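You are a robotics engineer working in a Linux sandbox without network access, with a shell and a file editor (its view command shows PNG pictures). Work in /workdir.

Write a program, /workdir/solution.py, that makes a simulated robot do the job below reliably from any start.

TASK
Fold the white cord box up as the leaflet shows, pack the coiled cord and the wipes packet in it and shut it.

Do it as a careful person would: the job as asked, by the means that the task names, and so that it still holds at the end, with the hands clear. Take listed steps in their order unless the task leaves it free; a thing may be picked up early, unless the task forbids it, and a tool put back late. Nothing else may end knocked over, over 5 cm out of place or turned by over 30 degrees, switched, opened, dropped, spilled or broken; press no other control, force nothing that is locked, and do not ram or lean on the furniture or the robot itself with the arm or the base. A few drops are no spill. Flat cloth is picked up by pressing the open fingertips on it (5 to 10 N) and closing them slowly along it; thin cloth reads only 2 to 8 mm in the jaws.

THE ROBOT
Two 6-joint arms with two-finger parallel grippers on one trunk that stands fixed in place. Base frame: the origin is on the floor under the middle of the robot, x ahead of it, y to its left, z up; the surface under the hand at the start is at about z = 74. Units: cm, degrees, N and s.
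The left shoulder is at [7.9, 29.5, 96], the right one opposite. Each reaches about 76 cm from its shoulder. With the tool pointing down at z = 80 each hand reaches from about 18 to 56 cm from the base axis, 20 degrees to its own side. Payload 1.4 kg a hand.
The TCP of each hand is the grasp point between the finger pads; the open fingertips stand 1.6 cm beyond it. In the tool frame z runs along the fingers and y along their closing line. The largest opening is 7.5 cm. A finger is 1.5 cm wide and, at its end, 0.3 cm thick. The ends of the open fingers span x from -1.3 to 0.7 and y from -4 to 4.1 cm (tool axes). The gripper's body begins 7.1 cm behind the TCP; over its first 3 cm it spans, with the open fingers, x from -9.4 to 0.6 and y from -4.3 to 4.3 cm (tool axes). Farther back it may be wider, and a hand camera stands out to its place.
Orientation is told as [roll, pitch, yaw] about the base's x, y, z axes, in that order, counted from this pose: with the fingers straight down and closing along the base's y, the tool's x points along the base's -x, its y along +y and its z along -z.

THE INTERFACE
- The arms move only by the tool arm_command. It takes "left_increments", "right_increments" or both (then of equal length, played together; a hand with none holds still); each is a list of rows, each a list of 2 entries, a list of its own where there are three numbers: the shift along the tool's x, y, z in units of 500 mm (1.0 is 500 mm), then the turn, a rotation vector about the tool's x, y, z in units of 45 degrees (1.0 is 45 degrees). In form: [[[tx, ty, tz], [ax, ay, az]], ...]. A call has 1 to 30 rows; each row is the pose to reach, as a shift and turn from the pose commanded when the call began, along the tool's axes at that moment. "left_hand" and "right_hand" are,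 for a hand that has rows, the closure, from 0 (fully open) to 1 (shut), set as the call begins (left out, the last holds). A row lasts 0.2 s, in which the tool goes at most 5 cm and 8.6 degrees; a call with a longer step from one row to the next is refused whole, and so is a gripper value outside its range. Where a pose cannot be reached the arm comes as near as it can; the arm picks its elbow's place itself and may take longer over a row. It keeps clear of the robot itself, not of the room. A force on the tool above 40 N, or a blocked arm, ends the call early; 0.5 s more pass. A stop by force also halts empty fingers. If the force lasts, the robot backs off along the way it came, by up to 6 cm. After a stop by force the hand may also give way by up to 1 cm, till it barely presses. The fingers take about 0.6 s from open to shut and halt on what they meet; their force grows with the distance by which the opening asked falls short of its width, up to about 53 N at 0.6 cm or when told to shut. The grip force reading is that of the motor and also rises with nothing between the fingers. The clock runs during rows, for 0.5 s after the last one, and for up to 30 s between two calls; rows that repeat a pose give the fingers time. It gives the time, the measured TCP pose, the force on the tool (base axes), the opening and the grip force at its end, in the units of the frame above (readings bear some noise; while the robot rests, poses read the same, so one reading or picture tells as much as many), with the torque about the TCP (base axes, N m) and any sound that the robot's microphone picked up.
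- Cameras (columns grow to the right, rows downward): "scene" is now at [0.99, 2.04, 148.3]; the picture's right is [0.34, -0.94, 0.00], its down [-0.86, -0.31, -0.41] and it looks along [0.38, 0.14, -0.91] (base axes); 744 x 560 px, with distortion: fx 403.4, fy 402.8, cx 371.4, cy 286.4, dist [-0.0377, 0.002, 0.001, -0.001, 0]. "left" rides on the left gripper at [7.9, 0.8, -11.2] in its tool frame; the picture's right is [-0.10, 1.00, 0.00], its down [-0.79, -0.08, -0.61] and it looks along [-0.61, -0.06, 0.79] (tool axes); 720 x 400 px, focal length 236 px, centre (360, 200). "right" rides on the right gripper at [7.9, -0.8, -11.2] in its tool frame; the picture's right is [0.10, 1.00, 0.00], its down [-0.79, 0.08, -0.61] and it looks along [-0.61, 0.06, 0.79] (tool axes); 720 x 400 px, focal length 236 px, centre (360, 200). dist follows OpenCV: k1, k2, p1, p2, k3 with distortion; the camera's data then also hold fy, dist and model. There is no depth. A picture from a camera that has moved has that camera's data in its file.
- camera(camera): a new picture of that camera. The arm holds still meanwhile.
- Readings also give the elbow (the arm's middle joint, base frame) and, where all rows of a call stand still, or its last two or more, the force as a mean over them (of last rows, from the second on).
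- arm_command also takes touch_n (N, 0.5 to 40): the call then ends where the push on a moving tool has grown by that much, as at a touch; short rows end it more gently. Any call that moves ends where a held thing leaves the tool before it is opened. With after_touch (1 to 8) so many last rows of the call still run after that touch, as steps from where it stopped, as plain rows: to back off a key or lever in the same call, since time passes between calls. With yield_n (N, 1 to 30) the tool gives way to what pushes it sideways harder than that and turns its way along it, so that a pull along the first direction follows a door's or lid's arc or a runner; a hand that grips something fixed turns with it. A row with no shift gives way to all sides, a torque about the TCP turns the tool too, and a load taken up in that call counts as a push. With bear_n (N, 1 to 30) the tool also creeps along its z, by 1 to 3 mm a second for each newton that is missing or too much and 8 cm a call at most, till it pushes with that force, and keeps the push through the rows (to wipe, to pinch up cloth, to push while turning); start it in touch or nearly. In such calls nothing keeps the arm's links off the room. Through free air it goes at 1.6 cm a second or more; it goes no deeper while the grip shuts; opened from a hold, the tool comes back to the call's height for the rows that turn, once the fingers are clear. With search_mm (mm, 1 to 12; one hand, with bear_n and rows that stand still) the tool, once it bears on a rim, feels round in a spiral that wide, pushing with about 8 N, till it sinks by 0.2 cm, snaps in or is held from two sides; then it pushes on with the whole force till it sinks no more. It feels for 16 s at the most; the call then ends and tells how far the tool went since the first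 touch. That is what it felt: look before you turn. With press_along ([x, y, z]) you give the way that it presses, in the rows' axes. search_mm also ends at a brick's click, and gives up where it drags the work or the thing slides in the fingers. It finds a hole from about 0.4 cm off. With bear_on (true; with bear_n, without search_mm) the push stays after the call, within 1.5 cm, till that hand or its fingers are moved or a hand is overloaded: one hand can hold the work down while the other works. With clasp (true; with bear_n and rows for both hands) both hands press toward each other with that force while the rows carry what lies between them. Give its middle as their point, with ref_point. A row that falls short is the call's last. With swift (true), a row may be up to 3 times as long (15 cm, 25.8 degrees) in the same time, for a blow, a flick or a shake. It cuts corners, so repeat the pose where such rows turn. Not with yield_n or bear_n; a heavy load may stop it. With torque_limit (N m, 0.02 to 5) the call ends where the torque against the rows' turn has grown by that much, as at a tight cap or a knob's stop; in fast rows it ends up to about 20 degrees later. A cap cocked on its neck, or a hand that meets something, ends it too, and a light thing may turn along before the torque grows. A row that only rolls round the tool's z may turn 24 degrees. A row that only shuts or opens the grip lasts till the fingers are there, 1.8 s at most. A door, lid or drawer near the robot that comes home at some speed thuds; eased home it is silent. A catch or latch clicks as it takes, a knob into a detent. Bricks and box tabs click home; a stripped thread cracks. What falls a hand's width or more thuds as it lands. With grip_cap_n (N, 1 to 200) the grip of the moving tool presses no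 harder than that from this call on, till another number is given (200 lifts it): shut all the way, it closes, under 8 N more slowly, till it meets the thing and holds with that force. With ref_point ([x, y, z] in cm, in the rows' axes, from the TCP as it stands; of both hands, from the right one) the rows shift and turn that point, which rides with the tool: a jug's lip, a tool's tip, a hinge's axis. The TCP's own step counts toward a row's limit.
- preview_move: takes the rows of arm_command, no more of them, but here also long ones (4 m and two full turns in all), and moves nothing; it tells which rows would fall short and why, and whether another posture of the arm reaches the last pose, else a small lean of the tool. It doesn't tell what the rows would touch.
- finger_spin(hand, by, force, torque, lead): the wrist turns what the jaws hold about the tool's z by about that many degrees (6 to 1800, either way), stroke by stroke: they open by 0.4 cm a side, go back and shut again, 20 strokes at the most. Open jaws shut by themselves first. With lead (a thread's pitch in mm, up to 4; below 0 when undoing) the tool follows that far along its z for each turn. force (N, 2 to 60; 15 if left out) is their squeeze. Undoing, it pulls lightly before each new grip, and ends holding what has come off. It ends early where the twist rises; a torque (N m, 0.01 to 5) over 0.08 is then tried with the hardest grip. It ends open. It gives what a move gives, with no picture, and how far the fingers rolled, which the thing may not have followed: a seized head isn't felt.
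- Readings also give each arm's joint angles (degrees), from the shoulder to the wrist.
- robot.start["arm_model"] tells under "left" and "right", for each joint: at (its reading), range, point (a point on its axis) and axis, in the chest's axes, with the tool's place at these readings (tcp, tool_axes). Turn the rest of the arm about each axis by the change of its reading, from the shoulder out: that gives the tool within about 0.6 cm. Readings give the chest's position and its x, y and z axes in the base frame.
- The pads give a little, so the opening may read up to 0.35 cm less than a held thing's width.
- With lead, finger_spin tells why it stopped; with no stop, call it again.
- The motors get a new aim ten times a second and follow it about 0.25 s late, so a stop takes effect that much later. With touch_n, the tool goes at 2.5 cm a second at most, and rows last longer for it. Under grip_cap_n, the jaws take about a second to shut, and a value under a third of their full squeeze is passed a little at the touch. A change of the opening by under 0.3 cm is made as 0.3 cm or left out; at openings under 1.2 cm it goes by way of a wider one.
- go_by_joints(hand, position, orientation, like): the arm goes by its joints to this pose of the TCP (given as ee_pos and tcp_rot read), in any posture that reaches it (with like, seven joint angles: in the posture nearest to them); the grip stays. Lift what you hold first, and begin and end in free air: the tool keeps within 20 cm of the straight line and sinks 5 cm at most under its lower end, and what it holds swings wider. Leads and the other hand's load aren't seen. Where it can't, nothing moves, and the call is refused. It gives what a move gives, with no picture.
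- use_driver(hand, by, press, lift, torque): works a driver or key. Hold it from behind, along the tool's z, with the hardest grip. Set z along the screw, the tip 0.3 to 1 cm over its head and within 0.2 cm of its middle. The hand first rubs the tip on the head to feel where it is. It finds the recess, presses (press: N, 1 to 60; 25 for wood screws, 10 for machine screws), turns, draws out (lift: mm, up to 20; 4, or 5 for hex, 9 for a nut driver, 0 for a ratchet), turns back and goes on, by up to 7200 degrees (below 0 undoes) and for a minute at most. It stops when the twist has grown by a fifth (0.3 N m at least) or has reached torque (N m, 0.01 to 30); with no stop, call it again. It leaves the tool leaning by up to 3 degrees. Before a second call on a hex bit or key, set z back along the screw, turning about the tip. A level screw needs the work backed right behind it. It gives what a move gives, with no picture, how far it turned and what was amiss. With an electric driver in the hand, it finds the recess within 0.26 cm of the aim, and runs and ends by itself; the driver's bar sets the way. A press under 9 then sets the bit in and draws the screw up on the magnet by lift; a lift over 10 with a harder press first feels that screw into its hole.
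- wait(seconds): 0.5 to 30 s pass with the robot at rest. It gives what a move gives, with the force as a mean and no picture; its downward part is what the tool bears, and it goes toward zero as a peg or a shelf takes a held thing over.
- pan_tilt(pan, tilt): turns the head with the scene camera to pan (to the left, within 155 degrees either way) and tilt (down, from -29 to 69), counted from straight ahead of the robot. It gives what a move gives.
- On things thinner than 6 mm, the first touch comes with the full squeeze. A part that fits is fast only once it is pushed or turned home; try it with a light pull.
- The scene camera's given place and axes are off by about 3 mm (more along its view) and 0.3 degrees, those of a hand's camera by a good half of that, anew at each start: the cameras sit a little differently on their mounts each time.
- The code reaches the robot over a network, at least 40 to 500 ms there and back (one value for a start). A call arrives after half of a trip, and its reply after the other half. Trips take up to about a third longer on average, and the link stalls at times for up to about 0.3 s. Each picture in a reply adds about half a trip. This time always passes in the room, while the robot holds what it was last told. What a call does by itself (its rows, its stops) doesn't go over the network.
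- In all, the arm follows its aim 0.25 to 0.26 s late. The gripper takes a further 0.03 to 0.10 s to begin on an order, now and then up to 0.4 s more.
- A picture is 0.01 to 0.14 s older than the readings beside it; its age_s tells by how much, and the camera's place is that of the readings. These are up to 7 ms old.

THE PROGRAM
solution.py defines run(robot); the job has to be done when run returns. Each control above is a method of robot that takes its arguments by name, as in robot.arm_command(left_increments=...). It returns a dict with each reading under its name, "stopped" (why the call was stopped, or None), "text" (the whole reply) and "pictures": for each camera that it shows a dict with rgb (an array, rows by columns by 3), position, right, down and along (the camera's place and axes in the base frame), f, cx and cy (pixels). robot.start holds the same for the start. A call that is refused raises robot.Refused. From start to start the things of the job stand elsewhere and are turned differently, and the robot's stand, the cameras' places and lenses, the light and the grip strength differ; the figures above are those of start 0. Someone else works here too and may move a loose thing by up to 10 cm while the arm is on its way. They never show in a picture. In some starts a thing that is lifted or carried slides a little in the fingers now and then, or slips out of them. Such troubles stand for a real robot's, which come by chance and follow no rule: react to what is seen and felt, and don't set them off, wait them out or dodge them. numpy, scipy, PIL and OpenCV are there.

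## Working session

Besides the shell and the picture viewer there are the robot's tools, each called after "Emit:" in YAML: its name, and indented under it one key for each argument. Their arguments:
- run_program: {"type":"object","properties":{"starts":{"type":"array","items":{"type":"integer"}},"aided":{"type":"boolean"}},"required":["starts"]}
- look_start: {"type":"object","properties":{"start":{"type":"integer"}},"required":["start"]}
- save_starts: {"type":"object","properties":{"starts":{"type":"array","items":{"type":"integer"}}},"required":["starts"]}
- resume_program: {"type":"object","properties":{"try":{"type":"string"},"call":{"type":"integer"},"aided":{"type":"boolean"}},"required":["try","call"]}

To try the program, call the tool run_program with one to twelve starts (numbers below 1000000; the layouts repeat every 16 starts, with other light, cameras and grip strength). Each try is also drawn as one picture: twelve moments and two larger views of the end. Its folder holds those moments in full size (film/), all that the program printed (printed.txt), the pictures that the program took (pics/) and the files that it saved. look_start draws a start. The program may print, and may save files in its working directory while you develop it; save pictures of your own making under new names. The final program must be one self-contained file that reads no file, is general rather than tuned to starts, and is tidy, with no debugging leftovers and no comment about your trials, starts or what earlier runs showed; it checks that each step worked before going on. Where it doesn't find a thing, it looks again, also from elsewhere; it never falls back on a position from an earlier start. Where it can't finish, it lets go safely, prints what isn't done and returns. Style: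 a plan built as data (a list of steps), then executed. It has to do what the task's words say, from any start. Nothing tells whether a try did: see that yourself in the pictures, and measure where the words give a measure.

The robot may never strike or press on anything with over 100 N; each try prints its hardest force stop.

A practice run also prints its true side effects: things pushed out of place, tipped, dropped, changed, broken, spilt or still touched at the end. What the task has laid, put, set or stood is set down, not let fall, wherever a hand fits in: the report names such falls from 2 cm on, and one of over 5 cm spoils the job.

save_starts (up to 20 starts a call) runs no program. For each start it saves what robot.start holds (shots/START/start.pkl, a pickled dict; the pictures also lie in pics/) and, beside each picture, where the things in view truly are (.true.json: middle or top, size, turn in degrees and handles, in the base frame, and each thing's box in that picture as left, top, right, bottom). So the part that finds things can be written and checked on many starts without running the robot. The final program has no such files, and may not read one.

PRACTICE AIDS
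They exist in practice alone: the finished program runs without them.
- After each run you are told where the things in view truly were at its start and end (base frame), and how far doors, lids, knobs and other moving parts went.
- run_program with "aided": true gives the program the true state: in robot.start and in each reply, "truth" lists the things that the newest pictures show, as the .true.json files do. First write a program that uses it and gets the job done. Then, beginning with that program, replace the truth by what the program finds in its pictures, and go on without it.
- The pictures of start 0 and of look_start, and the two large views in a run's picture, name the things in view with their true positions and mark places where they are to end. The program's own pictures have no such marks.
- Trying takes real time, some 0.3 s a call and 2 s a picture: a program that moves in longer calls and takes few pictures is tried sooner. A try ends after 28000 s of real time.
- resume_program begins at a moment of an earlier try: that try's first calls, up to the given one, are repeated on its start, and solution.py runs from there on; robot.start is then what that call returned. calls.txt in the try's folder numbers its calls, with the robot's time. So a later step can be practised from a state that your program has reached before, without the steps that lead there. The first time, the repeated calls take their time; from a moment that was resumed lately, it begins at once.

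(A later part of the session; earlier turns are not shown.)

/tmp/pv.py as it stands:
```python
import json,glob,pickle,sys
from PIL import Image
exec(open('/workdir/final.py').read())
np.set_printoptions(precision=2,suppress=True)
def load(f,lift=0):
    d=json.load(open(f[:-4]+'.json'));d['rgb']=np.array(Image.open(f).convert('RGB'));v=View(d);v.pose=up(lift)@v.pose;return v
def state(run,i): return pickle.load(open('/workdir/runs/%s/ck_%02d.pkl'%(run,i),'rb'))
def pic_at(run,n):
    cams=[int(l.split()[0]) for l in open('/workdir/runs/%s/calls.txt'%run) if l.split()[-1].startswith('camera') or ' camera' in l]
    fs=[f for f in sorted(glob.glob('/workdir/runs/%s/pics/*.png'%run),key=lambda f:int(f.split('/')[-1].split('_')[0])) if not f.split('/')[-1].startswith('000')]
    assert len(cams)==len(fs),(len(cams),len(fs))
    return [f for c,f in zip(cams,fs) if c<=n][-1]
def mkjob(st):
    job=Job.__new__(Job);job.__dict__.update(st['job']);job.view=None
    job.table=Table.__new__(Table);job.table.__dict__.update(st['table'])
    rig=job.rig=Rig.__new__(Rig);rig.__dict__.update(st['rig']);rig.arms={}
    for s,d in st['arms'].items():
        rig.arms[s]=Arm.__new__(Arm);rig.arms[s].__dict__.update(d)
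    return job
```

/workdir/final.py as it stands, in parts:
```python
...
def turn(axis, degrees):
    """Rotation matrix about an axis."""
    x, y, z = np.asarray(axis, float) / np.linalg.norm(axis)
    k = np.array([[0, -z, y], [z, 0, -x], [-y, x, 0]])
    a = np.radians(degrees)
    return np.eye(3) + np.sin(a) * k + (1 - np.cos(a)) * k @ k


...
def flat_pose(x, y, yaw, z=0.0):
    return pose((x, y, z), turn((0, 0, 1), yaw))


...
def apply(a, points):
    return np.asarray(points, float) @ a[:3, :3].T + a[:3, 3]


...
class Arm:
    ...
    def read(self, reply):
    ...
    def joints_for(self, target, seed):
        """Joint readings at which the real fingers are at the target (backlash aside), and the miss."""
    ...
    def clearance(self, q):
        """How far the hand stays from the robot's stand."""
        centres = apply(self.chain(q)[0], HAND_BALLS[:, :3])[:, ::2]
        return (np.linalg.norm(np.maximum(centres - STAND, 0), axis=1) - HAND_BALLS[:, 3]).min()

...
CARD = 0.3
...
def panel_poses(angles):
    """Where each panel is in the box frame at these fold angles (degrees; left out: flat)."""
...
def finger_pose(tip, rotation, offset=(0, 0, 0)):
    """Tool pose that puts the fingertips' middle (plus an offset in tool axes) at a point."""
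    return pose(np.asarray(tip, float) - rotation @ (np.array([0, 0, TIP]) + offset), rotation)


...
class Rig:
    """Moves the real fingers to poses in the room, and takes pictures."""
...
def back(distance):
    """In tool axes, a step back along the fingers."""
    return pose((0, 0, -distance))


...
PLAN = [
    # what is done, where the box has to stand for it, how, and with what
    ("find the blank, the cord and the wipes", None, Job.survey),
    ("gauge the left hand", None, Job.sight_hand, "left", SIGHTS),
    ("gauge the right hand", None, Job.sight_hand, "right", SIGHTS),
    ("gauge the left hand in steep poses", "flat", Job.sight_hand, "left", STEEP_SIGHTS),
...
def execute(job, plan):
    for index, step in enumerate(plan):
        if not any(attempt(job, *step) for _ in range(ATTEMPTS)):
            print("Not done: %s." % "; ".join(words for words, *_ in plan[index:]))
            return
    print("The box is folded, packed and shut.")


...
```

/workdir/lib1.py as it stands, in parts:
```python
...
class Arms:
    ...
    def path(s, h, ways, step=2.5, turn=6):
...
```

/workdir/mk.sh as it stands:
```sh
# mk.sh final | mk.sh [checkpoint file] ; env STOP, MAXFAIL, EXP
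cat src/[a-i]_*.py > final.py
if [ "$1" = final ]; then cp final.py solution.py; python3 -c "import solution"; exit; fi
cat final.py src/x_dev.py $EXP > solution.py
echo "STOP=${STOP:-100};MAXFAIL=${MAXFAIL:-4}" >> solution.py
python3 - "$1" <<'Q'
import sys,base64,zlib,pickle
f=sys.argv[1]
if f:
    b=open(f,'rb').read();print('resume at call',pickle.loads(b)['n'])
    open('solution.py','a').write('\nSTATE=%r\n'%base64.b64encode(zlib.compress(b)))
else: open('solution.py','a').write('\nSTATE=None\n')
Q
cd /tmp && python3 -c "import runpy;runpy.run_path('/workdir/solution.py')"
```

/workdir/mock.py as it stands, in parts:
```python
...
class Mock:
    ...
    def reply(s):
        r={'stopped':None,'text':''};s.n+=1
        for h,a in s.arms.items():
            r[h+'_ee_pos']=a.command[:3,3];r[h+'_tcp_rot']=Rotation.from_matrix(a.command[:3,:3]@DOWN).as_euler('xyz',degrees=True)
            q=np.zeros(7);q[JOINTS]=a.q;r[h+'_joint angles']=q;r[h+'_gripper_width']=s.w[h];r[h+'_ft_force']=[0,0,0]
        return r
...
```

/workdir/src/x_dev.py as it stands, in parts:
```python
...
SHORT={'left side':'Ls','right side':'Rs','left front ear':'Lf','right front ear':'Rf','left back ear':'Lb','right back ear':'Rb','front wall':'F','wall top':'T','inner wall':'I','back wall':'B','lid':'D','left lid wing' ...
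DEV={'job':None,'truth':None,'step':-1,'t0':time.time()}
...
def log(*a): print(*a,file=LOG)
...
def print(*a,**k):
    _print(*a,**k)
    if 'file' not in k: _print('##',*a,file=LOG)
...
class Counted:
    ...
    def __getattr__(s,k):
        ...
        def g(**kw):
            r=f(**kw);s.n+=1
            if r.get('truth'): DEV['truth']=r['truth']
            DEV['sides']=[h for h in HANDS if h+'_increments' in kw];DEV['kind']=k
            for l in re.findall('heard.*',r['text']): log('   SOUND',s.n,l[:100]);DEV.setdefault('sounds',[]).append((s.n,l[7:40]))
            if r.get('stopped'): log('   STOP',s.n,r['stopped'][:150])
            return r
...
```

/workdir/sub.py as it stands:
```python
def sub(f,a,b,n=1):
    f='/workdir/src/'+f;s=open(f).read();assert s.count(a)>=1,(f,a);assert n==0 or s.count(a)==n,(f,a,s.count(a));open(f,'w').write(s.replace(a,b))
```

```bash
cd /workdir; sed -n '440,466p' runs/078_start39/log.txt | cut -c1-220; sed -n '530,557p' runs/078_start39/log.txt | cut -c1-220; python3 - <<'E'
exec(open('/tmp/pv.py').read())
for s in (32,33,34,35,36,37,38,39,40,41,42,43):
    j=mkjob(state('078_start%d'%s,11))
    print(s,j.rig.arms['left'].error[:6],j.rig.arms['right'].error[:6])
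print(j.rig.arms['left'].limits, j.rig.arms['right'].limits)
E
```

```text
441 rise:955>retreat>ease:943  r(-1.3 -1.5 0.5) e(0.0 -0.2 0.2) p(0 0 0) w0.00 | Ls89 Rs89 Lf90 Rf90 Lb91 Rb90 F90 T80 I98 B46 | 43.7 -8.2 74.1 y97.6 t0
442 aside:975>rise>retreat:950  r(-0.9 -1.5 7.9) e(0.4 -0.2 -0.1) p(0 0 0) w0.00 | Ls89 Rs89 Lf90 Rf90 Lb91 Rb90 F90 T80 I98 B46 | 43.7 -8.2 74.1 y97.6 t0
443 raise_lid:1217>confirm>aside:977  l(-7.4 45.0 24.8) e(0.2 0.2 0.4) p(0 0 0) w0.00 r(-16.4 24.8 24.3) e(0.4 0.2 -0.0) p(0 0 0) w0.00 | Ls89 Lf90 Rf90 F90 T80 I98 | 43.7 -8.2 74.1 y97.5 t0
444 LOC 43.3 -8.3 y97.4 Ls88 Rs89 Lf86 Rf85 Lb89 Rb87 F90 T82 I98 B45 D3 || Lf90 F90 T80 I98 | 43.7 -8.2 74.1 y97.4 t0 C(47.6 39.9 74.8 y-107 t0) W(55.6 -18.2 74.8 y-180 t0)
==== end 12 True Lf90 F90 T80 I98 | 43.7 -8.2 74.1 y97.4 t0 C(47.6 39.9 74.8 y-107 t0) W(55.6 -18.2 74.8 y-180 t0)
==== step 13 fold the lid's right wing call 444 t 1127
445 LOC 43.3 -8.3 y97.5 Ls88 Rs89 Lf86 Rf85 Lb89 Rb88 F89 T82 I99 B46 D2 || Lf90 F90 T80 I98 | 43.7 -8.2 74.1 y97.4 t0 C(47.6 39.9 74.8 y-107 t0) W(55.6 -18.2 74.8 y-180 t0)
446 fold_wing:1222>hold>approach:981  r(-1.7 -0.2 7.5) e(-0.2 0.6 -0.5) p(0 0 0) w0.00 | Ls89 Rs89 Lf90 Rf90 Lb91 Rb90 F90 T80 I98 B46 | 43.7 -8.2 74.1 y97.6 t0
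447 LOC 43.3 -8.3 y97.5 Ls88 Rs89 Lf86 Rf85 Lb89 Rb88 F89 T82 I99 B46 D2 || Ls89 Rs89 Lf90 Rf90 Lb91 Rb90 F90 T80 I98 B46 | 43.7 -8.2 74.1 y97.6 t0 C(47.6 39.9 74.8 y-107 t0)
448 fold_wing:1222>hold>hold_at_once:997  r(-1.8 -0.6 1.9) e(-0.3 0.2 -0.1) p(0 0 0) w0.00 | Ls89 Rs89 Lf90 Rf90 Lb91 Rb90 F90 T80 I98 B46 | 43.7 -8.2 74.1 y97.6 t0
449 fold_wing:1222>hold>hold_at_once:998  r(-1.5 -0.6 0.1) e(0.0 0.2 -0.2) p(0 0 -20) w0.00 | Ls89 Rs89 Lf90 Rf90 Lb91 Rb90 F90 T80 I98 B46 | 43.7 -8.2 74.1 y97.6 t0
450 LOC 43.3 -8.3 y97.5 Ls89 Rs88 Lf86 Rf85 Lb90 Rb88 F89 T81 I99 B46 D1 || Ls89 Rs89 Lf90 Rf90 Lb91 Rb90 F90 T80 I98 B46 | 43.7 -8.2 74.1 y97.6 t0 C(47.6 39.9 74.8 y-107 t0) W(55.6 -18.2 74.8 y-180 t0)
451 fold_wing:1234  l(10.5 19.8 14.3) e(0.1 0.4 -0.1) p(0 0 0) w6.55 | Ls89 Rs89 Lf90 Rf90 Lb91 Rb90 F90 T80 I98 B46 | 43.7 -8.2 74.1 y97.6 t0
452 fold_wing:1236  l(10.3 17.3 12.2) e(-0.1 -0.1 0.0) p(0 0 0) w6.55 | Ls89 Rs89 Lf90 Rf90 Lb91 Rb90 F90 T80 I98 B46 | 43.7 -8.2 74.1 y97.6 t0
453 fold_wing:1236  l(10.1 16.0 10.7) e(-0.3 -0.0 0.1) p(0 0 0) w6.55 | Ls89 Rs89 Lf90 Rf90 Lb91 Rb90 F90 T80 I98 B46 | 43.7 -8.2 74.1 y97.6 t0
454 fold_wing:1236  l(10.2 14.5 9.3) e(-0.2 -0.2 0.1) p(0 0 0) w6.55 | Ls89 Rs89 Lf90 Rf90 Lb91 Rb90 F90 T80 I98 B46 | 43.7 -8.2 74.1 y97.6 t0
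455 fold_wing:1238  l(10.4 14.4 9.1) e(-0.0 -0.2 -0.1) p(0 0 0) w0.18 | Ls89 Rs89 Lf90 Rf90 Lb91 Rb90 F90 T80 I98 B49 | 43.7 -8.2 74.1 y97.6 t0
456 fold_wing:1239  l(10.4 14.4 9.1) e(-0.0 -0.2 -0.1) p(0 0 0) w0.18 | Ls89 Rs89 Lf90 Rf90 Lb91 Rb90 F90 T81 I98 B49 | 43.7 -8.2 74.1 y97.6 t0
457 fold_wing:1242  l(7.2 9.1 12.2) e(0.4 -0.2 -0.1) p(0 0 0) w0.22 | Ls89 Lf90 Rf90 Lb91 Rb90 F90 T81 I98 B64 D5 Rw115 | 43.6 -8.2 74.1 y97.7 t0
458 fold_wing:1242  l(7.0 9.2 12.2) e(0.2 -0.2 -0.1) p(0 0 0) w0.22 | Ls89 Lf90 Rf90 Lb91 Rb90 F90 T81 I98 B64 D5 Rw119 | 43.6 -8.1 74.1 y97.9 t0
459 fold_wing:1244  l(6.0 11.0 11.7) e(0.3 0.6 -0.2) p(0 0 0) w0.22 | Ls89 Lf90 Rf90 Lb91 Rb90 F90 T81 I98 B59 D4 Rw149 P-17 | 43.6 -8.1 74.2 y98.3 t0
461 fold_wing:1247  l(8.0 14.0 10.1) e(0.1 1.1 -0.8) p(0 0 0) w0.18 | Ls89 Rs89 Lf90 Rf90 Lb91 Rb90 F90 T81 I98 B44 D-5 Rw90 | 43.6 -8.0 74.1 y97.6 t0
462 fold_wing:1248  l(8.1 14.1 10.1) e(0.1 1.2 -0.8) p(0 0 0) w3.00 | Ls89 Lf90 Rf90 Lb91 Rb90 F90 T81 I98 B44 D-2 Rw89 P-6 | 43.5 -8.0 74.1 y97.7 t0
## Could not fold the lid's right wing: a move was cut short: left hand out of reach, approached as far as the arm can: row 1 (row 1: the arm can't take that pose from this posture; short by 0.0 cm and 3.0 degrees).
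463 let_go:1601  l(8.0 14.1 10.1) e(-0.0 -0.0 -0.0) p(0 0 0) w6.51 | Ls89 Lf90 Rf90 Lb91 Rb90 F90 T81 I98 B44 D-2 Rw89 P-6 | 43.5 -8.0 74.1 y97.7 t0
464 let_go:1602>withdraw>retreat:950  l(9.1 17.3 15.6) e(1.1 -1.3 0.1) p(0 0 0) w6.51 | Ls89 Rs89 Lf90 Rf90 Lb91 Rb90 F90 T81 I98 B44 Rw89 P-6 | 43.5 -8.0 74.1 y97.6 t0
465 let_go:1602>withdraw>retreat:950  r(-1.3 2.4 6.1) e(0.3 -0.0 -0.2) p(0 0 0) w0.00 | Ls89 Rs89 Lf90 Rf90 Lb91 Rb90 F90 T81 I98 B44 Rw89 P-6 | 43.5 -8.0 74.1 y97.6 t0
##   at call 527 Ls89 Lf90 Rf90 F90 T81 I98 D-2 P-8 | 43.4 -7.7 74.1 y98.6 t0
==== step 13 fold the lid's right wing call 527 t 1356
528 LOC 43.0 -7.7 y98.2 Ls89 Rs89 Lf86 Rf85 Lb90 Rb89 F89 T79 I99 B38 D-5 Rw88 || Lf90 F90 T81 I98 P-8 | 43.4 -7.7 74.1 y98.4 t0 C(47.6 39.9 74.8 y-107 t0) W(55.6 -18.2 74.8 y-180 t0)
529 fold_wing:1222>hold>approach:981  r(-1.7 -0.4 7.7) e(-0.2 0.4 -0.3) p(0 0 0) w0.00 | Ls89 Rs89 Lf90 Rf90 Lb91 Rb90 F90 T81 I98 B37 D-2 Rw89 | 43.4 -7.7 74.1 y98.4 t0
530 LOC 43.0 -7.7 y98.4 Ls88 Rs89 Lf86 Rf85 Lb89 Rb90 F89 T79 I99 B39 D-5 Rw88 || Ls89 Rs89 Lf90 Rf90 Lb91 Rb90 F90 T81 I98 B37 D-2 Rw89 | 43.4 -7.7 74.1 y98.4 t0 C(47.6 39.9 74.8 y-107 t0) W(55.6 -18.2 74.8 y-180 t0)
531 fold_wing:1222>hold>hold_at_once:997  r(-2.0 -0.8 2.1) e(-0.5 0.0 0.1) p(0 0 0) w0.00 | Ls89 Rs89 Lf90 Rf90 Lb91 Rb90 F90 T81 I98 B37 D-2 | 43.4 -7.7 74.1 y98.4 t0
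532 fold_wing:1222>hold>hold_at_once:998  r(-1.6 -0.6 0.1) e(-0.1 0.2 -0.2) p(0 0 -20) w0.00 | Ls89 Rs89 Lf90 Rf90 Lb91 Rb90 F90 T81 I98 B37 D-2 | 43.4 -7.6 74.1 y98.4 t0
533 LOC 43.0 -7.7 y98.4 Ls89 Rs89 Lf86 Rf85 Lb90 Rb90 F89 T79 I99 B39 D-5 Rw88 || Ls89 Rs89 Lf90 Rf90 Lb91 Rb90 F90 T81 I98 B37 D-2 | 43.4 -7.6 74.1 y98.4 t0 C(47.6 39.9 74.8 y-107 t0) W(55.6 -18.2 74.8 y-180 t0)
534 fold_wing:1234  l(7.6 21.0 12.7) e(-0.5 0.2 -0.6) p(0 0 0) w6.51 | Ls89 Rs89 Lf90 Rf90 Lb91 Rb90 F90 T81 I98 B37 Rw89 P-8 | 43.4 -7.6 74.1 y98.4 t0
535 fold_wing:1236  l(7.9 18.3 11.5) e(-0.3 0.1 -0.1) p(0 0 0) w6.51 | Ls89 Rs89 Lf90 Rf90 Lb91 Rb90 F90 T81 I98 B37 Rw89 P-8 | 43.4 -7.6 74.1 y98.4 t0
536 fold_wing:1236  l(7.7 16.6 10.4) e(-0.4 0.0 -0.1) p(0 0 0) w6.51 | Ls89 Lf90 Rf90 Lb91 Rb90 F90 T81 I98 B37 D-2 Rw89 P-8 | 43.4 -7.6 74.1 y98.5 t0
537 fold_wing:1237  l(8.4 16.7 10.4) e(0.3 0.1 -0.1) p(0 0 0) w6.51 | Ls89 Rs89 Lf90 Rf90 Lb91 Rb90 F90 T81 I98 B37 Rw89 P-8 | 43.4 -7.6 74.1 y98.4 t0
538 fold_wing:1236  l(7.7 14.8 9.1) e(-0.4 -0.1 -0.3) p(0 0 0) w6.51 | Ls89 Lf90 Rf90 Lb91 Rb90 F90 T81 I98 B37 D-2 Rw89 P-8 | 43.4 -7.6 74.1 y98.2 t0
539 fold_wing:1237  l(8.1 15.0 9.1) e(-0.1 0.1 -0.3) p(0 0 0) w6.51 | Ls89 Lf90 Rf90 Lb91 Rb90 F90 T81 I98 B37 D-2 Rw89 P-8 | 43.4 -7.6 74.1 y98.2 t0
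540 fold_wing:1238  l(8.4 14.9 9.2) e(0.3 -0.0 -0.1) p(0 0 0) w0.22 | Ls89 Lf90 Rf90 Lb91 Rb90 F90 T81 I98 B37 D-2 Rw86 P-8 | 43.4 -7.6 74.1 y98.2 t0
541 fold_wing:1239  l(8.4 14.9 9.2) e(0.3 -0.0 -0.1) p(0 0 0) w0.22 | Ls89 Lf90 Rf90 Lb91 Rb90 F90 T81 I98 B37 D-2 Rw86 P-8 | 43.4 -7.6 74.1 y98.2 t0
542 fold_wing:1242  l(7.0 10.0 12.0) e(0.3 -0.2 -0.1) p(0 0 0) w0.22 | Ls89 Lf90 Rf90 Lb91 Rb90 F90 T81 I98 B61 D4 Rw120 P-8 | 43.3 -7.6 74.1 y98.8 t0
543 fold_wing:1244  l(5.9 12.2 11.2) e(0.2 1.0 -0.4) p(0 0 0) w0.26 | Ls89 Lf90 Rf90 Lb91 Rb90 F90 T81 I98 B55 D3 Rw148 P-16 | 43.2 -7.5 74.2 y99.6 t0
545 fold_wing:1247  l(8.0 16.1 8.3) e(0.0 1.2 -1.1) p(0 0 0) w0.22 | Ls89 Lf90 Rf90 Lb91 Rb90 F90 T81 I98 B35 D-8 Rw89 P-8 | 43.2 -7.4 74.1 y98.8 t0
546 fold_wing:1248  l(8.0 16.2 8.3) e(0.0 1.2 -1.1) p(0 0 0) w3.00 | Ls89 Lf90 Rf90 Lb91 Rb90 F90 T81 I98 B37 Rw89 P-8 | 43.2 -7.4 74.1 y98.8 t0
## Could not fold the lid's right wing: a move was cut short: left hand out of reach, approached as far as the arm can: row 1 (row 1: the arm can't take that pose from this posture; short by 0.0 cm and 4.0 degrees).
547 let_go:1601  l(8.0 16.1 8.3) e(-0.0 -0.0 -0.0) p(0 0 0) w6.51 | Ls89 Lf90 Rf90 Lb91 Rb90 F90 T81 I98 B37 Rw89 P-8 | 43.2 -7.4 74.1 y98.8 t0
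548 let_go:1602>withdraw>retreat:950  l(9.0 20.6 13.0) e(1.2 -1.1 0.5) p(0 0 0) w6.51 | Ls89 Rs89 Lf90 Rf90 Lb91 Rb90 F90 T81 I98 B37 Rw89 P-8 | 43.2 -7.4 74.1 y98.8 t0
549 let_go:1602>withdraw>retreat:950  r(-1.3 2.3 6.0) e(0.4 -0.1 -0.3) p(0 0 0) w0.00 | Ls89 Rs89 Lf90 Rf90 Lb91 Rb90 F90 T81 I98 B37 Rw89 P-8 | 43.2 -7.4 74.1 y98.8 t0
550 aside:975>rise>retreat:950  l(9.0 20.6 19.6) e(1.2 -1.2 0.6) p(0 0 0) w6.51 | Ls89 Rs89 Lf90 Rf90 Lb91 Rb90 F90 T81 I98 B37 Rw89 P-8 | 43.2 -7.4 74.1 y98.8 t0
551 aside:975>rise>retreat:950  r(-1.5 2.4 7.8) e(0.2 -0.0 -0.2) p(0 0 0) w0.00 | Ls89 Rs89 Lf90 Rf90 Lb91 Rb90 F90 T81 I98 B37 Rw89 P-8 | 43.2 -7.4 74.1 y98.8 t0
552 let_go:1603>aside:977  l(-5.9 43.0 24.9) e(0.8 -1.2 0.6) p(0 0 0) w6.51 r(-16.9 25.1 24.8) e(-0.0 -0.0 0.4) p(0 0 0) w0.00 | Ls89 Lf90 F90 T81 I98 Rw89 P-8 | 43.2 -7.4 74.1 y98.9 t0
==== end 13 False Ls89 Lf90 F90 T81 I98 Rw89 P-8 | 43.2 -7.4 74.1 y98.9 t0 C(47.6 39.9 74.8 y-107 t0) W(55.6 -18.2 74.8 y-180 t0)
32 [ 0.2   0.62  0.68 -1.04  1.19 -1.35] [ 0.12 -0.26  0.36  1.64  1.13  2.94]
33 [-0.1  -0.25  0.59  0.85  0.71  1.38] [-0.54 -0.52  1.55  1.26 -0.57 -2.94]
34 [-0.84 -0.23  1.87  1.93 -3.17  1.43] [ 0.05 -0.53  0.64 -0.63  0.82  1.46]
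35 [-0.59 -0.36  1.03 -0.2  -2.23 -2.24] [-0.15 -0.38  0.9   1.02 -0.21 -0.49]
36 [ 0.36 -0.48  0.8   2.37  1.8  -3.41] [ 0.04 -0.24  0.99  2.05 -0.15 -2.03]
37 [-0.36 -0.44  0.98 -1.82 -0.4  -0.39] [-0.02 -0.55  0.8  -2.58 -0.41  0.96]
38 [-0.44 -0.27  0.37  0.84 -0.08 -4.86] [ 0.64 -0.   -0.18 -0.77  2.88 -1.03]
39 [-0.65  0.16  0.68 -1.91 -2.65 -0.58] [ 0.11  0.33  0.4  -2.16  1.55 -0.85]
40 [-0.19 -0.39  1.43 -2.66 -0.02  0.3 ] [ 0.22 -0.39  1.51  1.92 -0.06 -0.36]
41 [-0.7  -0.56  0.04  0.9  -0.45  0.36] [ 0.06 -0.58  0.43  0.42 -0.97 -0.55]
42 [-0.51 -0.39  1.1  -2.22 -0.81  2.39] [ 0.02 -0.33  0.75  2.08  0.34  2.05]
43 [-0.47 -0.41  0.77  0.75 -1.02  1.7 ] [-0.89 -0.16  0.34 -0.8  -3.47 -0.13]
[[-148.  173.]
 [ -88.  118.]
 [   2.  175.]
 [ -88.   88.]
 [   2.  178.]
 [-118.  118.]] [[-148.  173.]
 [ -88.  118.]
 [   2.  175.]
 [ -88.   88.]
 [   2.  178.]
 [-118.  118.]]
```

```bash
cd /workdir; sed -n '455,466p' runs/078_start39/calls.txt | cut -c1-250; cat > /tmp/w39.py <<'E'
exec(open('/tmp/pv.py').read())
j=mkjob(state('078_start39',13))
self=j;side='left';name='right lid wing';outward=-1;rest=46;lid=1;now=0
box=flat_pose(43.3,-8.3,97.5,74)
def at(angle, back_wall=65, hand_angle=0):
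    hand_angle = max(angle, hand_angle)
    axes, panel = (box @ panel_poses({"back wall": back_wall, "lid": lid, name: a})[name] for a in (hand_angle, angle))
    radial, upward = outward * axes[:3, 1], axes[:3, 0]
    rotation = np.c_[-radial, np.cross(upward, radial), -upward] @ turn((0, 1, 0), np.interp(hand_angle, (100, 160), (0, 12)))
    return finger_pose(apply(panel, (18.6, outward * 10.4, CARD / 2)), rotation)
a=j.rig.arms['left'];q=a.q
for t in [at(0,rest,70)@back(9),at(0,rest,30),at(30,rest),at(60,55),at(90),at(120),at(140),at(156),at(130,58),at(110,52),at(90,rest),at(90,rest)@back(2),at(90,rest)@back(4),at(90,rest)@back(8)]:
    q,m=a.joints_for(t,q);print(q,round(m,2),round(a.clearance(q),1))
E
python3 /tmp/w39.py
```

```text
455 776.0 s arm_command
456 777.2 s arm_command
457 783.9 s arm_command
458 784.7 s arm_command
459 787.5 s arm_command
460 800.1 s wait
461 804.5 s arm_command
462 805.9 s arm_command
463 807.3 s arm_command
464 808.7 s arm_command
465 810.4 s arm_command
466 811.4 s arm_command
[  9.8   42.3   68.31  55.99  51.13 -47.11] 0.0 30.2
[14.25 55.62 62.91 44.42 52.37 -1.49] 0.0 26.4
[15.32 54.82 62.5  44.77 52.71 -0.16] 0.0 26.3
[ 22.82  54.07  54.5   54.36  62.75 -24.79] 0.0 28.8
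[ 30.55  56.47  44.97  64.73  72.91 -49.42] 0.0 29.0
[ 33.74  46.35  63.96  55.71  77.64 -76.43] 0.0 26.6
[ 35.52  38.9   78.9   46.    82.21 -94.17] 0.0 23.9
[  36.04   33.08   91.54   35.79   84.91 -108.94] 0.0 21.0
[ 31.31  36.83  83.79  40.53  73.86 -86.84] 0.0 25.4
[ 26.05  38.8   82.19  38.76  63.35 -70.56] 0.0 26.6
[ 21.07  40.98  82.27  34.45  54.8  -53.23] 0.0 27.9
[ 19.51  38.78  82.42  37.63  54.2  -55.05] 0.0 28.0
[ 17.92  36.79  82.17  41.05  53.61 -56.95] 0.0 28.2
[ 14.62  33.49  80.49  48.61  52.49 -60.99] 0.0 28.6
```

```bash
cd /workdir; for s in 32 33 34 35 36 38 40 43; do echo == $s; grep "fold_wing:124[2-8]" runs/078_start$s/log.txt | cut -c1-170 | sed 's/Ls89//;s/Lf90//;s/Rf90//;s/Rs89//;s/fold_wing://' | cut -c1-130; done
```

```text
== 32
449 1242  l(7.2 9.2 12.1) e(0.5 -0.1 -0.2) p(0 0 0) w0.22 |    Lb91 Rb91 F89 T82 I98 B63 D6 Rw115 | 44.3 -8.3 74.1 y98.6 t0
450 1242  l(7.0 9.2 12.1) e(0.3 -0.1 -0.2) p(0 0 0) w0.22 |    Lb91 Rb91 F89 T82 I98 B63 D6 Rw120 P-2 | 44.3 -8.3 74.1 y98.6 t0
451 1244  l(6.0 11.3 11.5) e(0.3 0.9 -0.4) p(0 0 0) w0.26 |    Lb91 Rb91 F89 T82 I97 B57 D6 Rw148 P-14 | 44.2 -8.3 74.2 y99.2 t0
453 1247  l(7.9 14.2 9.8) e(-0.0 1.3 -1.0) p(0 0 0) w0.21 |    Lb91 Rb91 F89 T82 I97 B45 D-4 Rw90 P-3 | 44.1 -8.2 74.1 y98.3 t0
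454 1248  l(8.1 13.3 10.5) e(0.1 0.5 -0.3) p(0 0 0) w3.01 |    Lb91 Rb91 F89 T82 I97 B44 D-2 Rw89 P-3 | 44.1 -8.2 74.1 y98.3 t0
478 1242  l(-6.3 9.6 12.1) e(0.4 -0.2 -0.1) p(0 0 0) w0.21 |    Lb91 Rb91 F89 T82 I97 B62 D5 Lw118 P-3 | 44.1 -8.2 74.1 y98.3 t0
479 1244  l(-5.6 11.0 11.6) e(0.2 0.2 -0.1) p(0 0 0) w0.22 |    Lb91 Rb91 F89 T82 I97 B61 D4 Lw150 P-16 | 44.1 -8.2 74.1 y98.3 t0
481 1247  l(-8.1 14.7 9.7) e(-0.2 1.0 -0.7) p(0 0 0) w0.20 |    Lb91 Rb91 F89 T82 I97 B40 D-4 Lw92 P-5 | 44.0 -8.0 74.1 y99.9 t0
482 1248  l(-7.9 13.9 10.2) e(0.1 0.3 -0.2) p(0 0 0) w3.00 |    Lb91 Rb91 F89 T82 I97 B40 D-2 Lw90 P-5 | 44.0 -8.0 74.1 y99.9 t0
== 33
474 1242  l(6.9 9.0 12.3) e(0.2 -0.2 0.0) p(0 0 0) w0.20 |    Lb90 Rb91 F90 T80 I98 B63 D6 Rw115 | 43.3 -8.2 74.1 y97.3 t0
475 1242  l(6.7 9.1 12.3) e(-0.1 -0.1 0.0) p(0 0 0) w0.20 |    Lb90 Rb91 F90 T80 I98 B64 D6 Rw119 P-3 | 43.3 -8.2 74.1 y97.5 t0
476 1244  l(5.6 11.1 11.8) e(-0.1 0.8 -0.1) p(0 0 0) w0.24 |    Lb90 Rb91 F90 T80 I98 B59 D6 Rw148 P-15 | 43.2 -8.2 74.2 y98.3 t1
478 1247  l(7.8 14.0 10.2) e(-0.2 1.1 -0.6) p(0 0 0) w0.20 |    Lb90 Rb91 F90 T81 I98 B45 D-5 Rw90 P-4 | 43.2 -8.2 74.1 y97.2 t0
479 1248  l(8.0 13.4 10.6) e(0.0 0.5 -0.2) p(0 0 0) w3.03 |    Lb90 Rb91 F90 T81 I98 B44 D-2 Rw88 P-4 | 43.2 -8.2 74.1 y97.2 t0
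506 1242  l(-6.5 9.7 12.1) e(0.2 -0.2 -0.0) p(0 0 0) w0.20 |    Lb90 Rb91 F90 T81 I98 B61 D4 Lw119 P-4 | 43.2 -8.2 74.1 y96.9 t0
507 1244  l(-5.5 10.9 11.7) e(0.2 -0.0 0.0) p(0 0 0) w0.20 |    Lb90 Rb91 F90 T81 I98 B60 D4 Lw148 P-16 | 43.2 -8.1 74.1 y96.5 t0
509 1247  l(-8.3 14.8 9.7) e(-0.4 1.1 -0.7) p(0 0 0) w0.20 |    Lb90 Rb90 F90 T81 I98 B39 D-3 Lw92 P-5 | 43.1 -7.9 74.1 y98.8 t0
510 1248  l(-7.9 14.1 10.2) e(0.1 0.4 -0.2) p(0 0 0) w2.99 |    Lb90 Rb90 F90 T81 I98 B38 D-2 Lw88 P-5 | 43.1 -7.9 74.1 y98.8 t0
== 34
441 1242  l(7.1 8.7 11.9) e(0.3 -0.4 -0.4) p(0 0 0) w0.21 |    Lb90 Rb87 F89 T83 I96 B64 D6 Rw115 | 43.4 -8.4 74.1 y97.4 t0
442 1242  l(6.9 8.8 11.9) e(0.1 -0.3 -0.5) p(0 0 0) w0.21 |    Lb90 Rb87 F89 T83 I96 B64 D7 Rw119 P-4 | 43.4 -8.4 74.1 y97.4 t0
443 1244  l(6.0 10.9 11.3) e(0.2 0.8 -0.6) p(0 0 0) w0.27 |    Lb90 Rb87 F89 T83 I96 B58 D6 Rw146 P-15 | 43.3 -8.4 74.2 y97.7 t0
445 1247  l(8.0 13.9 9.6) e(0.0 1.0 -1.2) p(0 0 0) w0.21 |    Lb90 Rb87 F89 T83 I96 B43 D-4 Rw90 P-4 | 43.2 -8.3 74.1 y96.9 t0
446 1248  l(7.7 13.6 9.8) e(-0.3 0.7 -1.0) p(0 0 0) w3.00 |    Lb90 Rb87 F89 T83 I96 B43 D-2 Rw88 P-4 | 43.2 -8.3 74.1 y96.9 t0
471 1242  l(-6.6 9.7 12.0) e(0.2 -0.3 -0.2) p(0 0 0) w0.21 |    Lb90 Rb87 F89 T83 I96 B61 D4 Lw119 P-4 | 43.3 -8.3 74.1 y96.3 t0
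472 1244  l(-5.5 11.2 11.5) e(0.2 0.2 -0.2) p(0 0 0) w0.23 |    Lb90 Rb87 F89 T83 I96 B59 D4 Lw149 P-15 | 43.3 -8.3 74.1 y96.2 t0
474 1247  l(-8.3 15.1 9.3) e(-0.3 1.3 -1.0) p(0 0 0) w0.21 |    Lb90 Rb87 F89 T83 I96 B38 D-4 Lw93 P-4 | 43.2 -8.0 74.1 y98.3 t0
475 1248  l(-8.2 14.3 9.9) e(-0.3 0.5 -0.4) p(0 0 0) w3.00 |    Lb90 Rb87 F89 T83 I96 B38 D-2 Lw89 P-4 | 43.2 -8.0 74.1 y98.3 t0
== 35
448 1242  l(7.0 8.6 12.0) e(0.3 -0.2 -0.3) p(0 0 0) w0.20 |    Lb90 Rb90 F89 T82 I97 B63 D10 Rw115 P-2 | 43.3 -8.7 74.1 y96.9 t0
449 1242  l(6.8 8.7 12.0) e(0.1 -0.1 -0.3) p(0 0 0) w0.23 |    Lb90 Rb90 F89 T82 I97 B63 D10 Rw120 P-6 | 43.3 -8.7 74.1 y96.9 t0
450 1244  l(5.9 10.7 11.6) e(0.2 0.9 -0.4) p(0 0 0) w0.26 |    Lb90 Rb90 F89 T82 I97 B58 D9 Rw146 P-14 | 43.3 -8.7 74.2 y97.7 t1
452 1247  l(7.9 13.8 9.9) e(-0.1 1.2 -1.0) p(0 0 0) w0.20 |    Lb90 Rb90 F89 T82 I97 B44 D-2 Rw90 P-3 | 43.2 -8.7 74.1 y96.5 t0
453 1248  l(7.6 13.4 10.0) e(-0.4 0.8 -0.9) p(0 0 0) w3.02 |    Lb90 Rb90 F89 T82 I97 B43 Rw88 P-3 | 43.2 -8.7 74.1 y96.5 t0
475 1242  l(-6.6 9.1 12.0) e(0.1 -0.3 -0.2) p(0 0 0) w0.20 |    Lb90 Rb89 F89 T82 I97 B62 D7 Lw119 P-3 | 43.2 -8.7 74.1 y96.5 t0
476 1244  l(-5.7 10.6 11.6) e(-0.0 0.1 -0.2) p(0 0 0) w0.23 |    Lb90 Rb89 F89 T82 I97 B60 D7 Lw148 P-15 | 43.2 -8.7 74.1 y96.3 t0
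478 1247  l(-8.3 14.5 9.6) e(-0.3 1.1 -0.9) p(0 0 0) w0.20 |    Lb90 Rb89 F89 T82 I97 B39 D-2 Lw91 P-4 | 43.1 -8.6 74.1 y98.0 t0
479 1248  l(-8.1 13.8 10.2) e(-0.2 0.3 -0.3) p(0 0 0) w2.99 |    Lb90 Rb89 F89 T82 I97 B39 Lw89 P-4 | 43.1 -8.6 74.1 y98.0 t0
== 36
422 1242  l(7.1 9.2 12.3) e(0.4 -0.1 -0.0) p(0 0 0) w0.21 |    Lb91 Rb90 F90 T81 I98 B64 D4 Rw115 | 43.2 -8.6 74.1 y97.0 t0
423 1242  l(7.0 9.2 12.3) e(0.3 -0.1 -0.0) p(0 0 0) w0.22 |    Lb91 Rb90 F90 T81 I98 B64 D5 Rw119 P-3 | 43.1 -8.6 74.1 y97.0 t0
424 1244  l(6.0 11.3 11.7) e(0.3 1.0 -0.1) p(0 0 0) w0.26 |    Lb91 Rb90 F90 T81 I98 B58 D5 Rw147 P-14 | 43.1 -8.5 74.2 y97.7 t1
426 1247  l(7.9 14.2 10.0) e(-0.1 1.4 -0.8) p(0 0 0) w0.21 |    Lb91 Rb90 F90 T81 I98 B46 D-6 Rw89 | 43.0 -8.4 74.1 y96.8 t0
427 1248  l(8.1 13.2 10.6) e(0.2 0.4 -0.3) p(0 0 0) w3.02 |    Lb91 Rb90 F90 T81 I98 B45 Rw88 | 43.0 -8.4 74.1 y96.8 t0
455 1242  l(-6.4 9.1 12.2) e(0.3 -0.4 -0.1) p(0 0 0) w0.21 |    Lb91 Rb90 F89 T81 I98 B64 D3 Lw119 | 42.9 -8.4 74.1 y96.9 t0
456 1244  l(-5.5 10.5 11.7) e(0.3 -0.1 -0.1) p(0 0 0) w0.22 |    Lb91 Rb90 F89 T81 I98 B63 D3 Lw150 P-16 | 43.0 -8.4 74.1 y96.1 t0
458 1247  l(-8.2 14.4 9.9) e(-0.2 1.0 -0.6) p(0 0 0) w0.20 |    Lb91 Rb90 F89 T81 I98 B41 D-4 Lw92 P-5 | 42.8 -8.1 74.1 y98.3 t0
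459 1248  l(-8.0 13.7 10.3) e(-0.1 0.3 -0.2) p(0 0 0) w3.00 |    Lb91 Rb90 F89 T81 I98 B41 D-2 Lw90 P-5 | 42.8 -8.1 74.1 y98.3 t0
== 38
429 1242  l(7.1 9.0 12.1) e(0.4 -0.4 -0.2) p(0 0 0) w0.22 |    Lb91 Rb90 F89 T82 I97 B63 D5 Rw115 | 43.6 -7.4 74.1 y98.3 t0
430 1242  l(6.8 9.1 12.1) e(0.1 -0.3 -0.2) p(0 0 0) w0.22 |    Lb91 Rb90 F89 T82 I97 B64 D5 Rw120 P-4 | 43.6 -7.4 74.1 y98.3 t0
431 1244  l(5.9 11.1 11.5) e(0.2 0.7 -0.3) p(0 0 0) w0.24 |    Lb91 Rb90 F89 T82 I97 B59 D4 Rw149 P-14 | 43.5 -7.4 74.2 y98.4 t0
433 1247  l(8.0 13.9 10.1) e(0.0 1.1 -0.8) p(0 0 0) w0.20 |    Lb91 Rb90 F89 T82 I97 B45 D-5 Rw90 | 43.4 -7.3 74.1 y98.3 t0
434 1248  l(7.9 13.3 10.5) e(-0.1 0.4 -0.4) p(0 0 0) w3.01 |    Lb91 Rb90 F89 T82 I97 B45 D-2 Rw89 | 43.4 -7.3 74.1 y98.3 t0
461 1242  l(-6.3 9.3 12.1) e(0.4 -0.4 -0.1) p(0 0 0) w0.22 |    Lb91 Rb90 F89 T82 I97 B62 D4 Lw118 | 43.5 -7.2 74.1 y98.0 t0
462 1244  l(-5.3 10.8 11.6) e(0.4 0.1 -0.1) p(0 0 0) w0.22 |    Lb91 Rb90 F89 T82 I97 B60 D4 Lw151 P-16 | 43.5 -7.2 74.1 y98.0 t0
464 1247  l(-8.0 14.3 10.0) e(-0.1 0.8 -0.5) p(0 0 0) w0.20 |    Lb91 Rb90 F89 T82 I97 B41 D-4 Lw91 P-6 | 43.4 -7.1 74.1 y99.1 t0
465 1248  l(-8.0 13.8 10.4) e(-0.1 0.2 -0.1) p(0 0 0) w2.99 |    Lb91 Rb90 F89 T82 I97 B41 D-2 Lw90 P-6 | 43.4 -7.1 74.1 y99.1 t0
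== 40
472 1242  l(7.2 8.8 12.2) e(0.5 -0.2 -0.2) p(0 0 0) w0.21 |   Lb89 Rb91 F90 T81 I98 B64 D7 Rw116 | 43.4 -8.2 74.1 y97.8 t0
473 1242  l(7.1 8.8 12.1) e(0.3 -0.2 -0.2) p(0 0 0) w0.21 |   Lb89 Rb91 F90 T81 I98 B64 D7 Rw119 P-4 | 43.4 -8.2 74.1 y97.8 t0
474 1244  l(6.0 10.8 11.7) e(0.2 0.8 -0.2) p(0 0 0) w0.26 |   Lb89 Rb91 F90 T81 I98 B58 D7 Rw147 P-14 | 43.3 -8.2 74.2 y98.2 t1
476 1247  l(8.1 13.7 10.0) e(0.1 1.0 -0.8) p(0 0 0) w0.21 |   Lb89 Rb91 F90 T81 I98 B46 D-5 Rw90 | 43.2 -8.2 74.1 y97.2 t0
477 1248  l(7.9 13.1 10.4) e(-0.1 0.4 -0.5) p(0 0 0) w3.02 |   Lb89 Rb91 F90 T81 I98 B44 Rw88 | 43.2 -8.2 74.1 y97.2 t0
504 1242  l(-6.3 9.2 12.3) e(0.5 -0.3 0.1) p(0 0 0) w0.21 |   Lb89 Rb91 F90 T81 I98 B63 D6 Lw118 Rw88 | 43.2 -8.2 74.1 y96.9 t0
505 1244  l(-5.5 10.6 11.9) e(0.3 0.1 0.1) p(0 0 0) w0.21 |   Lb89 Rb91 F90 T81 I98 B62 D5 Lw151 Rw88 P-16 | 43.2 -8.2 74.1 y96.6 
507 1247  l(-8.2 14.5 10.0) e(-0.2 1.1 -0.6) p(0 0 0) w0.21 |   Lb89 Rb91 F90 T81 I98 B40 D-2 Lw92 Rw88 P-6 | 43.0 -8.0 74.1 y98.5
508 1248  l(-7.9 13.6 10.5) e(0.0 0.2 0.0) p(0 0 0) w2.99 |   Lb89 Rb91 F90 T81 I98 B40 Lw91 Rw88 P-6 | 43.0 -8.0 74.1 y98.5 t0
== 43
453 1242  l(7.0 9.0 11.9) e(0.3 -0.3 -0.4) p(0 0 0) w0.22 |    Lb90 Rb88 F90 T81 I98 B64 D6 Rw115 | 44.1 -8.8 74.1 y96.9 t0
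454 1242  l(6.8 9.0 11.9) e(0.1 -0.2 -0.4) p(0 0 0) w0.22 |    Lb90 Rb88 F90 T81 I98 B64 D6 Rw119 P-4 | 44.0 -8.8 74.1 y96.9 t0
455 1244  l(6.0 11.1 11.2) e(0.3 0.8 -0.7) p(0 0 0) w0.27 |    Lb90 Rb88 F90 T81 I98 B58 D5 Rw147 P-14 | 44.0 -8.8 74.2 y97.2 t0
457 1247  l(8.0 13.9 9.7) e(0.0 1.1 -1.1) p(0 0 0) w0.22 |    Lb90 Rb88 F90 T81 I98 B44 D-4 Rw90 P-4 | 44.0 -8.7 74.1 y96.7 t0
458 1248  l(7.9 13.4 10.1) e(-0.1 0.5 -0.7) p(0 0 0) w3.00 |    Lb90 Rb88 F90 T81 I98 B44 D-2 Rw88 P-4 | 44.0 -8.7 74.1 y96.7 t0
481 1242  l(-6.5 9.8 11.9) e(0.2 -0.2 -0.2) p(0 0 0) w0.22 |    Lb90 Rb88 F90 T81 I98 B61 D4 Lw119 P-3 | 44.0 -8.6 74.1 y96.1 t0
482 1244  l(-5.6 11.2 11.4) e(0.1 0.2 -0.2) p(0 0 0) w0.24 |    Lb90 Rb88 F90 T81 I98 B59 D3 Lw149 P-15 | 44.0 -8.6 74.1 y96.1 t0
484 1247  l(-8.2 14.8 9.5) e(-0.2 1.1 -0.9) p(0 0 0) w0.22 |    Lb90 Rb88 F90 T81 I98 B40 D-5 Lw92 P-4 | 43.9 -8.4 74.1 y97.5 t0
485 1248  l(-8.0 14.1 10.0) e(-0.1 0.4 -0.4) p(0 0 0) w3.00 |    Lb90 Rb88 F90 T81 I98 B39 D-2 Lw90 P-4 | 43.9 -8.4 74.1 y97.5 t0
```

```bash
cd /workdir; cat > /tmp/e1.py <<'E'
import sys; sys.path.insert(0,'/workdir')
from sub import sub
sub('x_dev.py',"""            if r.get('stopped'):""","""            if 'out of reach' in r['text']: log('   SHORT',s.n,r['text'][:1500].replace('\\n',' / '),'SENT',{h:a.sent.round(1) for h,a in DEV['job'].rig.arms.items()})
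            if r.get('stopped'):""")
E
python3 /tmp/e1.py; cat > /tmp/exp.py <<'E'
def exp(job,first):
    old=Rig.take
    def tk(self,reply):
        r=old(self,reply);a=self.arms['left'];log('    Q',a.q.round(1),'sent',a.sent.round(1),reply['left_joint angles'],reply['text'][:300].replace('\n',' / ') if DEV['kind']=='arm_command' else '');return r
    Rig.take=tk
    execute(job,PLAN[first:])
E
EXP=/tmp/exp.py STOP=14 MAXFAIL=1 bash mk.sh runs/078_start39/ck_13.pkl
```

```text
resume at call 444
```

Emit:
resume_program:
  try: "078_start39"
  call: 444
  aided: true

```text
start 39: the program ran to its end; ended at 818 s after 27 calls; force stops 0; side effects: none; picture: runs/079_start39/film.png
truly, at the start (base frame, cm): white cord box middle [37.6, 4.2, 74.1], turned -90.0 degrees; coiled cord middle [31.8, 30.9, 74.8], turned -27.0 degrees; white cord box inside top [37.8, 4.2, 74.3], turned -90.0 degrees; wipes packet middle [41.3, -20.3, 74.8], turned -118.0 degrees; white cord box right front ear middle [28.8, -6.5, 74.1], turned to -0.0 degrees (shut 90.0, open 0.0); white cord box right side middle [37.6, -6.5, 74.1], turned to -0.0 degrees (shut 90.0, open 0.0); white cord box left front ear middle [28.7, 15.0, 74.1], turned to -0.0 degrees (shut 90.0, open 0.0); white cord box left side middle [37.6, 15.0, 74.1], turned to -0.0 degrees (shut 90.0, open 0.0); white cord box front wall middle [29.0, 4.2, 74.1], turned to -0.0 degrees (shut 90.0, open 0.0); white cord box wall top middle [26.3, 4.2, 74.1], turned to -0.0 degrees (shut 90.0, open 0.0); white cord box right back ear middle [46.2, -6.5, 74.1], turned to 0.0 degrees (shut 90.0, open 0.0); white cord box inner wall middle [23.6, 4.2, 74.1], turned to 0.0 degrees (shut 90.0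, open 0.0); white cord box left back ear middle [46.1, 15.0, 74.1], turned to 0.0 degrees (shut 90.0, open 0.0); white cord box back wall middle [46.2, 4.2, 74.1], turned to -0.0 degrees (shut 90.0, open 0.0); white cord box right lid wing middle [54.6, -5.4, 74.1], turned to 0.0 degrees (shut 90.0, open 0.0); white cord box left lid wing middle [54.6, 13.9, 74.1], turned to 0.0 degrees (shut 90.0, open 0.0)
truly, at the end (base frame, cm): white cord box middle [43.6, -8.0, 74.1], turned 7.0 degrees; coiled cord middle [47.6, 39.9, 74.8], turned -107.0 degrees; white cord box inside top [43.6, -7.8, 74.3], turned 7.0 degrees; wipes packet middle [55.6, -18.2, 74.8], turned -180.0 degrees; orange patch cord middle [34.3, -36.0, 74.2]; blue patch cord middle [33.9, -45.4, 74.2]; white cord box lid flap middle [41.0, 11.5, 86.3], turned to -6.4 degrees (shut 90.0, open 0.0); orange plug middle [47.9, -33.6, 74.5], turned -90.0 degrees; orange plug middle [47.9, -38.4, 74.5], turned -90.0 degrees; blue plug middle [47.5, -43.0, 74.5], turned -90.0 degrees; white cord box left front ear middle [38.9, -14.6, 76.6], turned to 89.6 degrees (shut 90.0, open 0.0); white cord box wall top middle [44.3, -13.9, 78.9], turned to 80.6 degrees (shut 90.0, open 0.0); blue plug middle [47.5, -47.8, 74.5], turned -90.0 degrees; white cord box front wall middle [44.4, -14.2, 76.5], turned to 89.5 degrees (shut 90.0, open 0.0); white cord box inner wall middle [44.3, -13.5, 76.6], turned to 98.4 degrees (shut 90.0, open 0.0); white cord box left lid wing middle [32.2, 4.7, 81.5], turned to 0.9 degrees (shut 90.0, open 0.0)
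truly, parts that move: white cord box right front ear turns from 90 (shut) to 0 (open) degrees: -0 at the start, -11.8 to 154 on the way, 89.6 at the end; white cord box right side turns from 90 (shut) to 0 (open) degrees: -0 at the start, -0 to 140.1 on the way, 88.7 at the end; white cord box left front ear turns from 90 (shut) to 0 (open) degrees: -0 at the start, -19.6 to 163.7 on the way, 89.6 at the end; white cord box left side turns from 90 (shut) to 0 (open) degrees: -0 at the start, -0.2 to 143.1 on the way, 88.7 at the end; white cord box front wall turns from 90 (shut) to 0 (open) degrees: -0 at the start, -0 to 91.9 on the way, 89.5 at the end; white cord box wall top turns from 90 (shut) to 0 (open) degrees: -0 at the start, -0 to 98.5 on the way, 80.6 at the end; white cord box right back ear turns from 90 (shut) to 0 (open) degrees: 0 at the start, -11.7 to 161.9 on the way, 90 at the end; white cord box inner wall turns from 90 (shut) to 0 (open) degrees: 0 at the start, 0 to 108.3 on the way, 98.4 at the end
Could not fold the lid's right wing: a move was cut short: left hand out of reach, approached as far as the arm can: row 1 (row 1: the arm can't take that pose from this posture; short by 0.0 cm and 3.0 degrees).
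  at call 471 Lf90 F90 T81 I98 P-6 | 43.6 -8.0 74.1 y97.4 t0
calls 471 Lf90 F90 T81 I98 P-6 | 43.6 -8.0 74.1 y97.4 t0 C(47.6 39.9 74.8 y-107 t0) W(55.6 -18.2 74.8 y-180 t0) None
```

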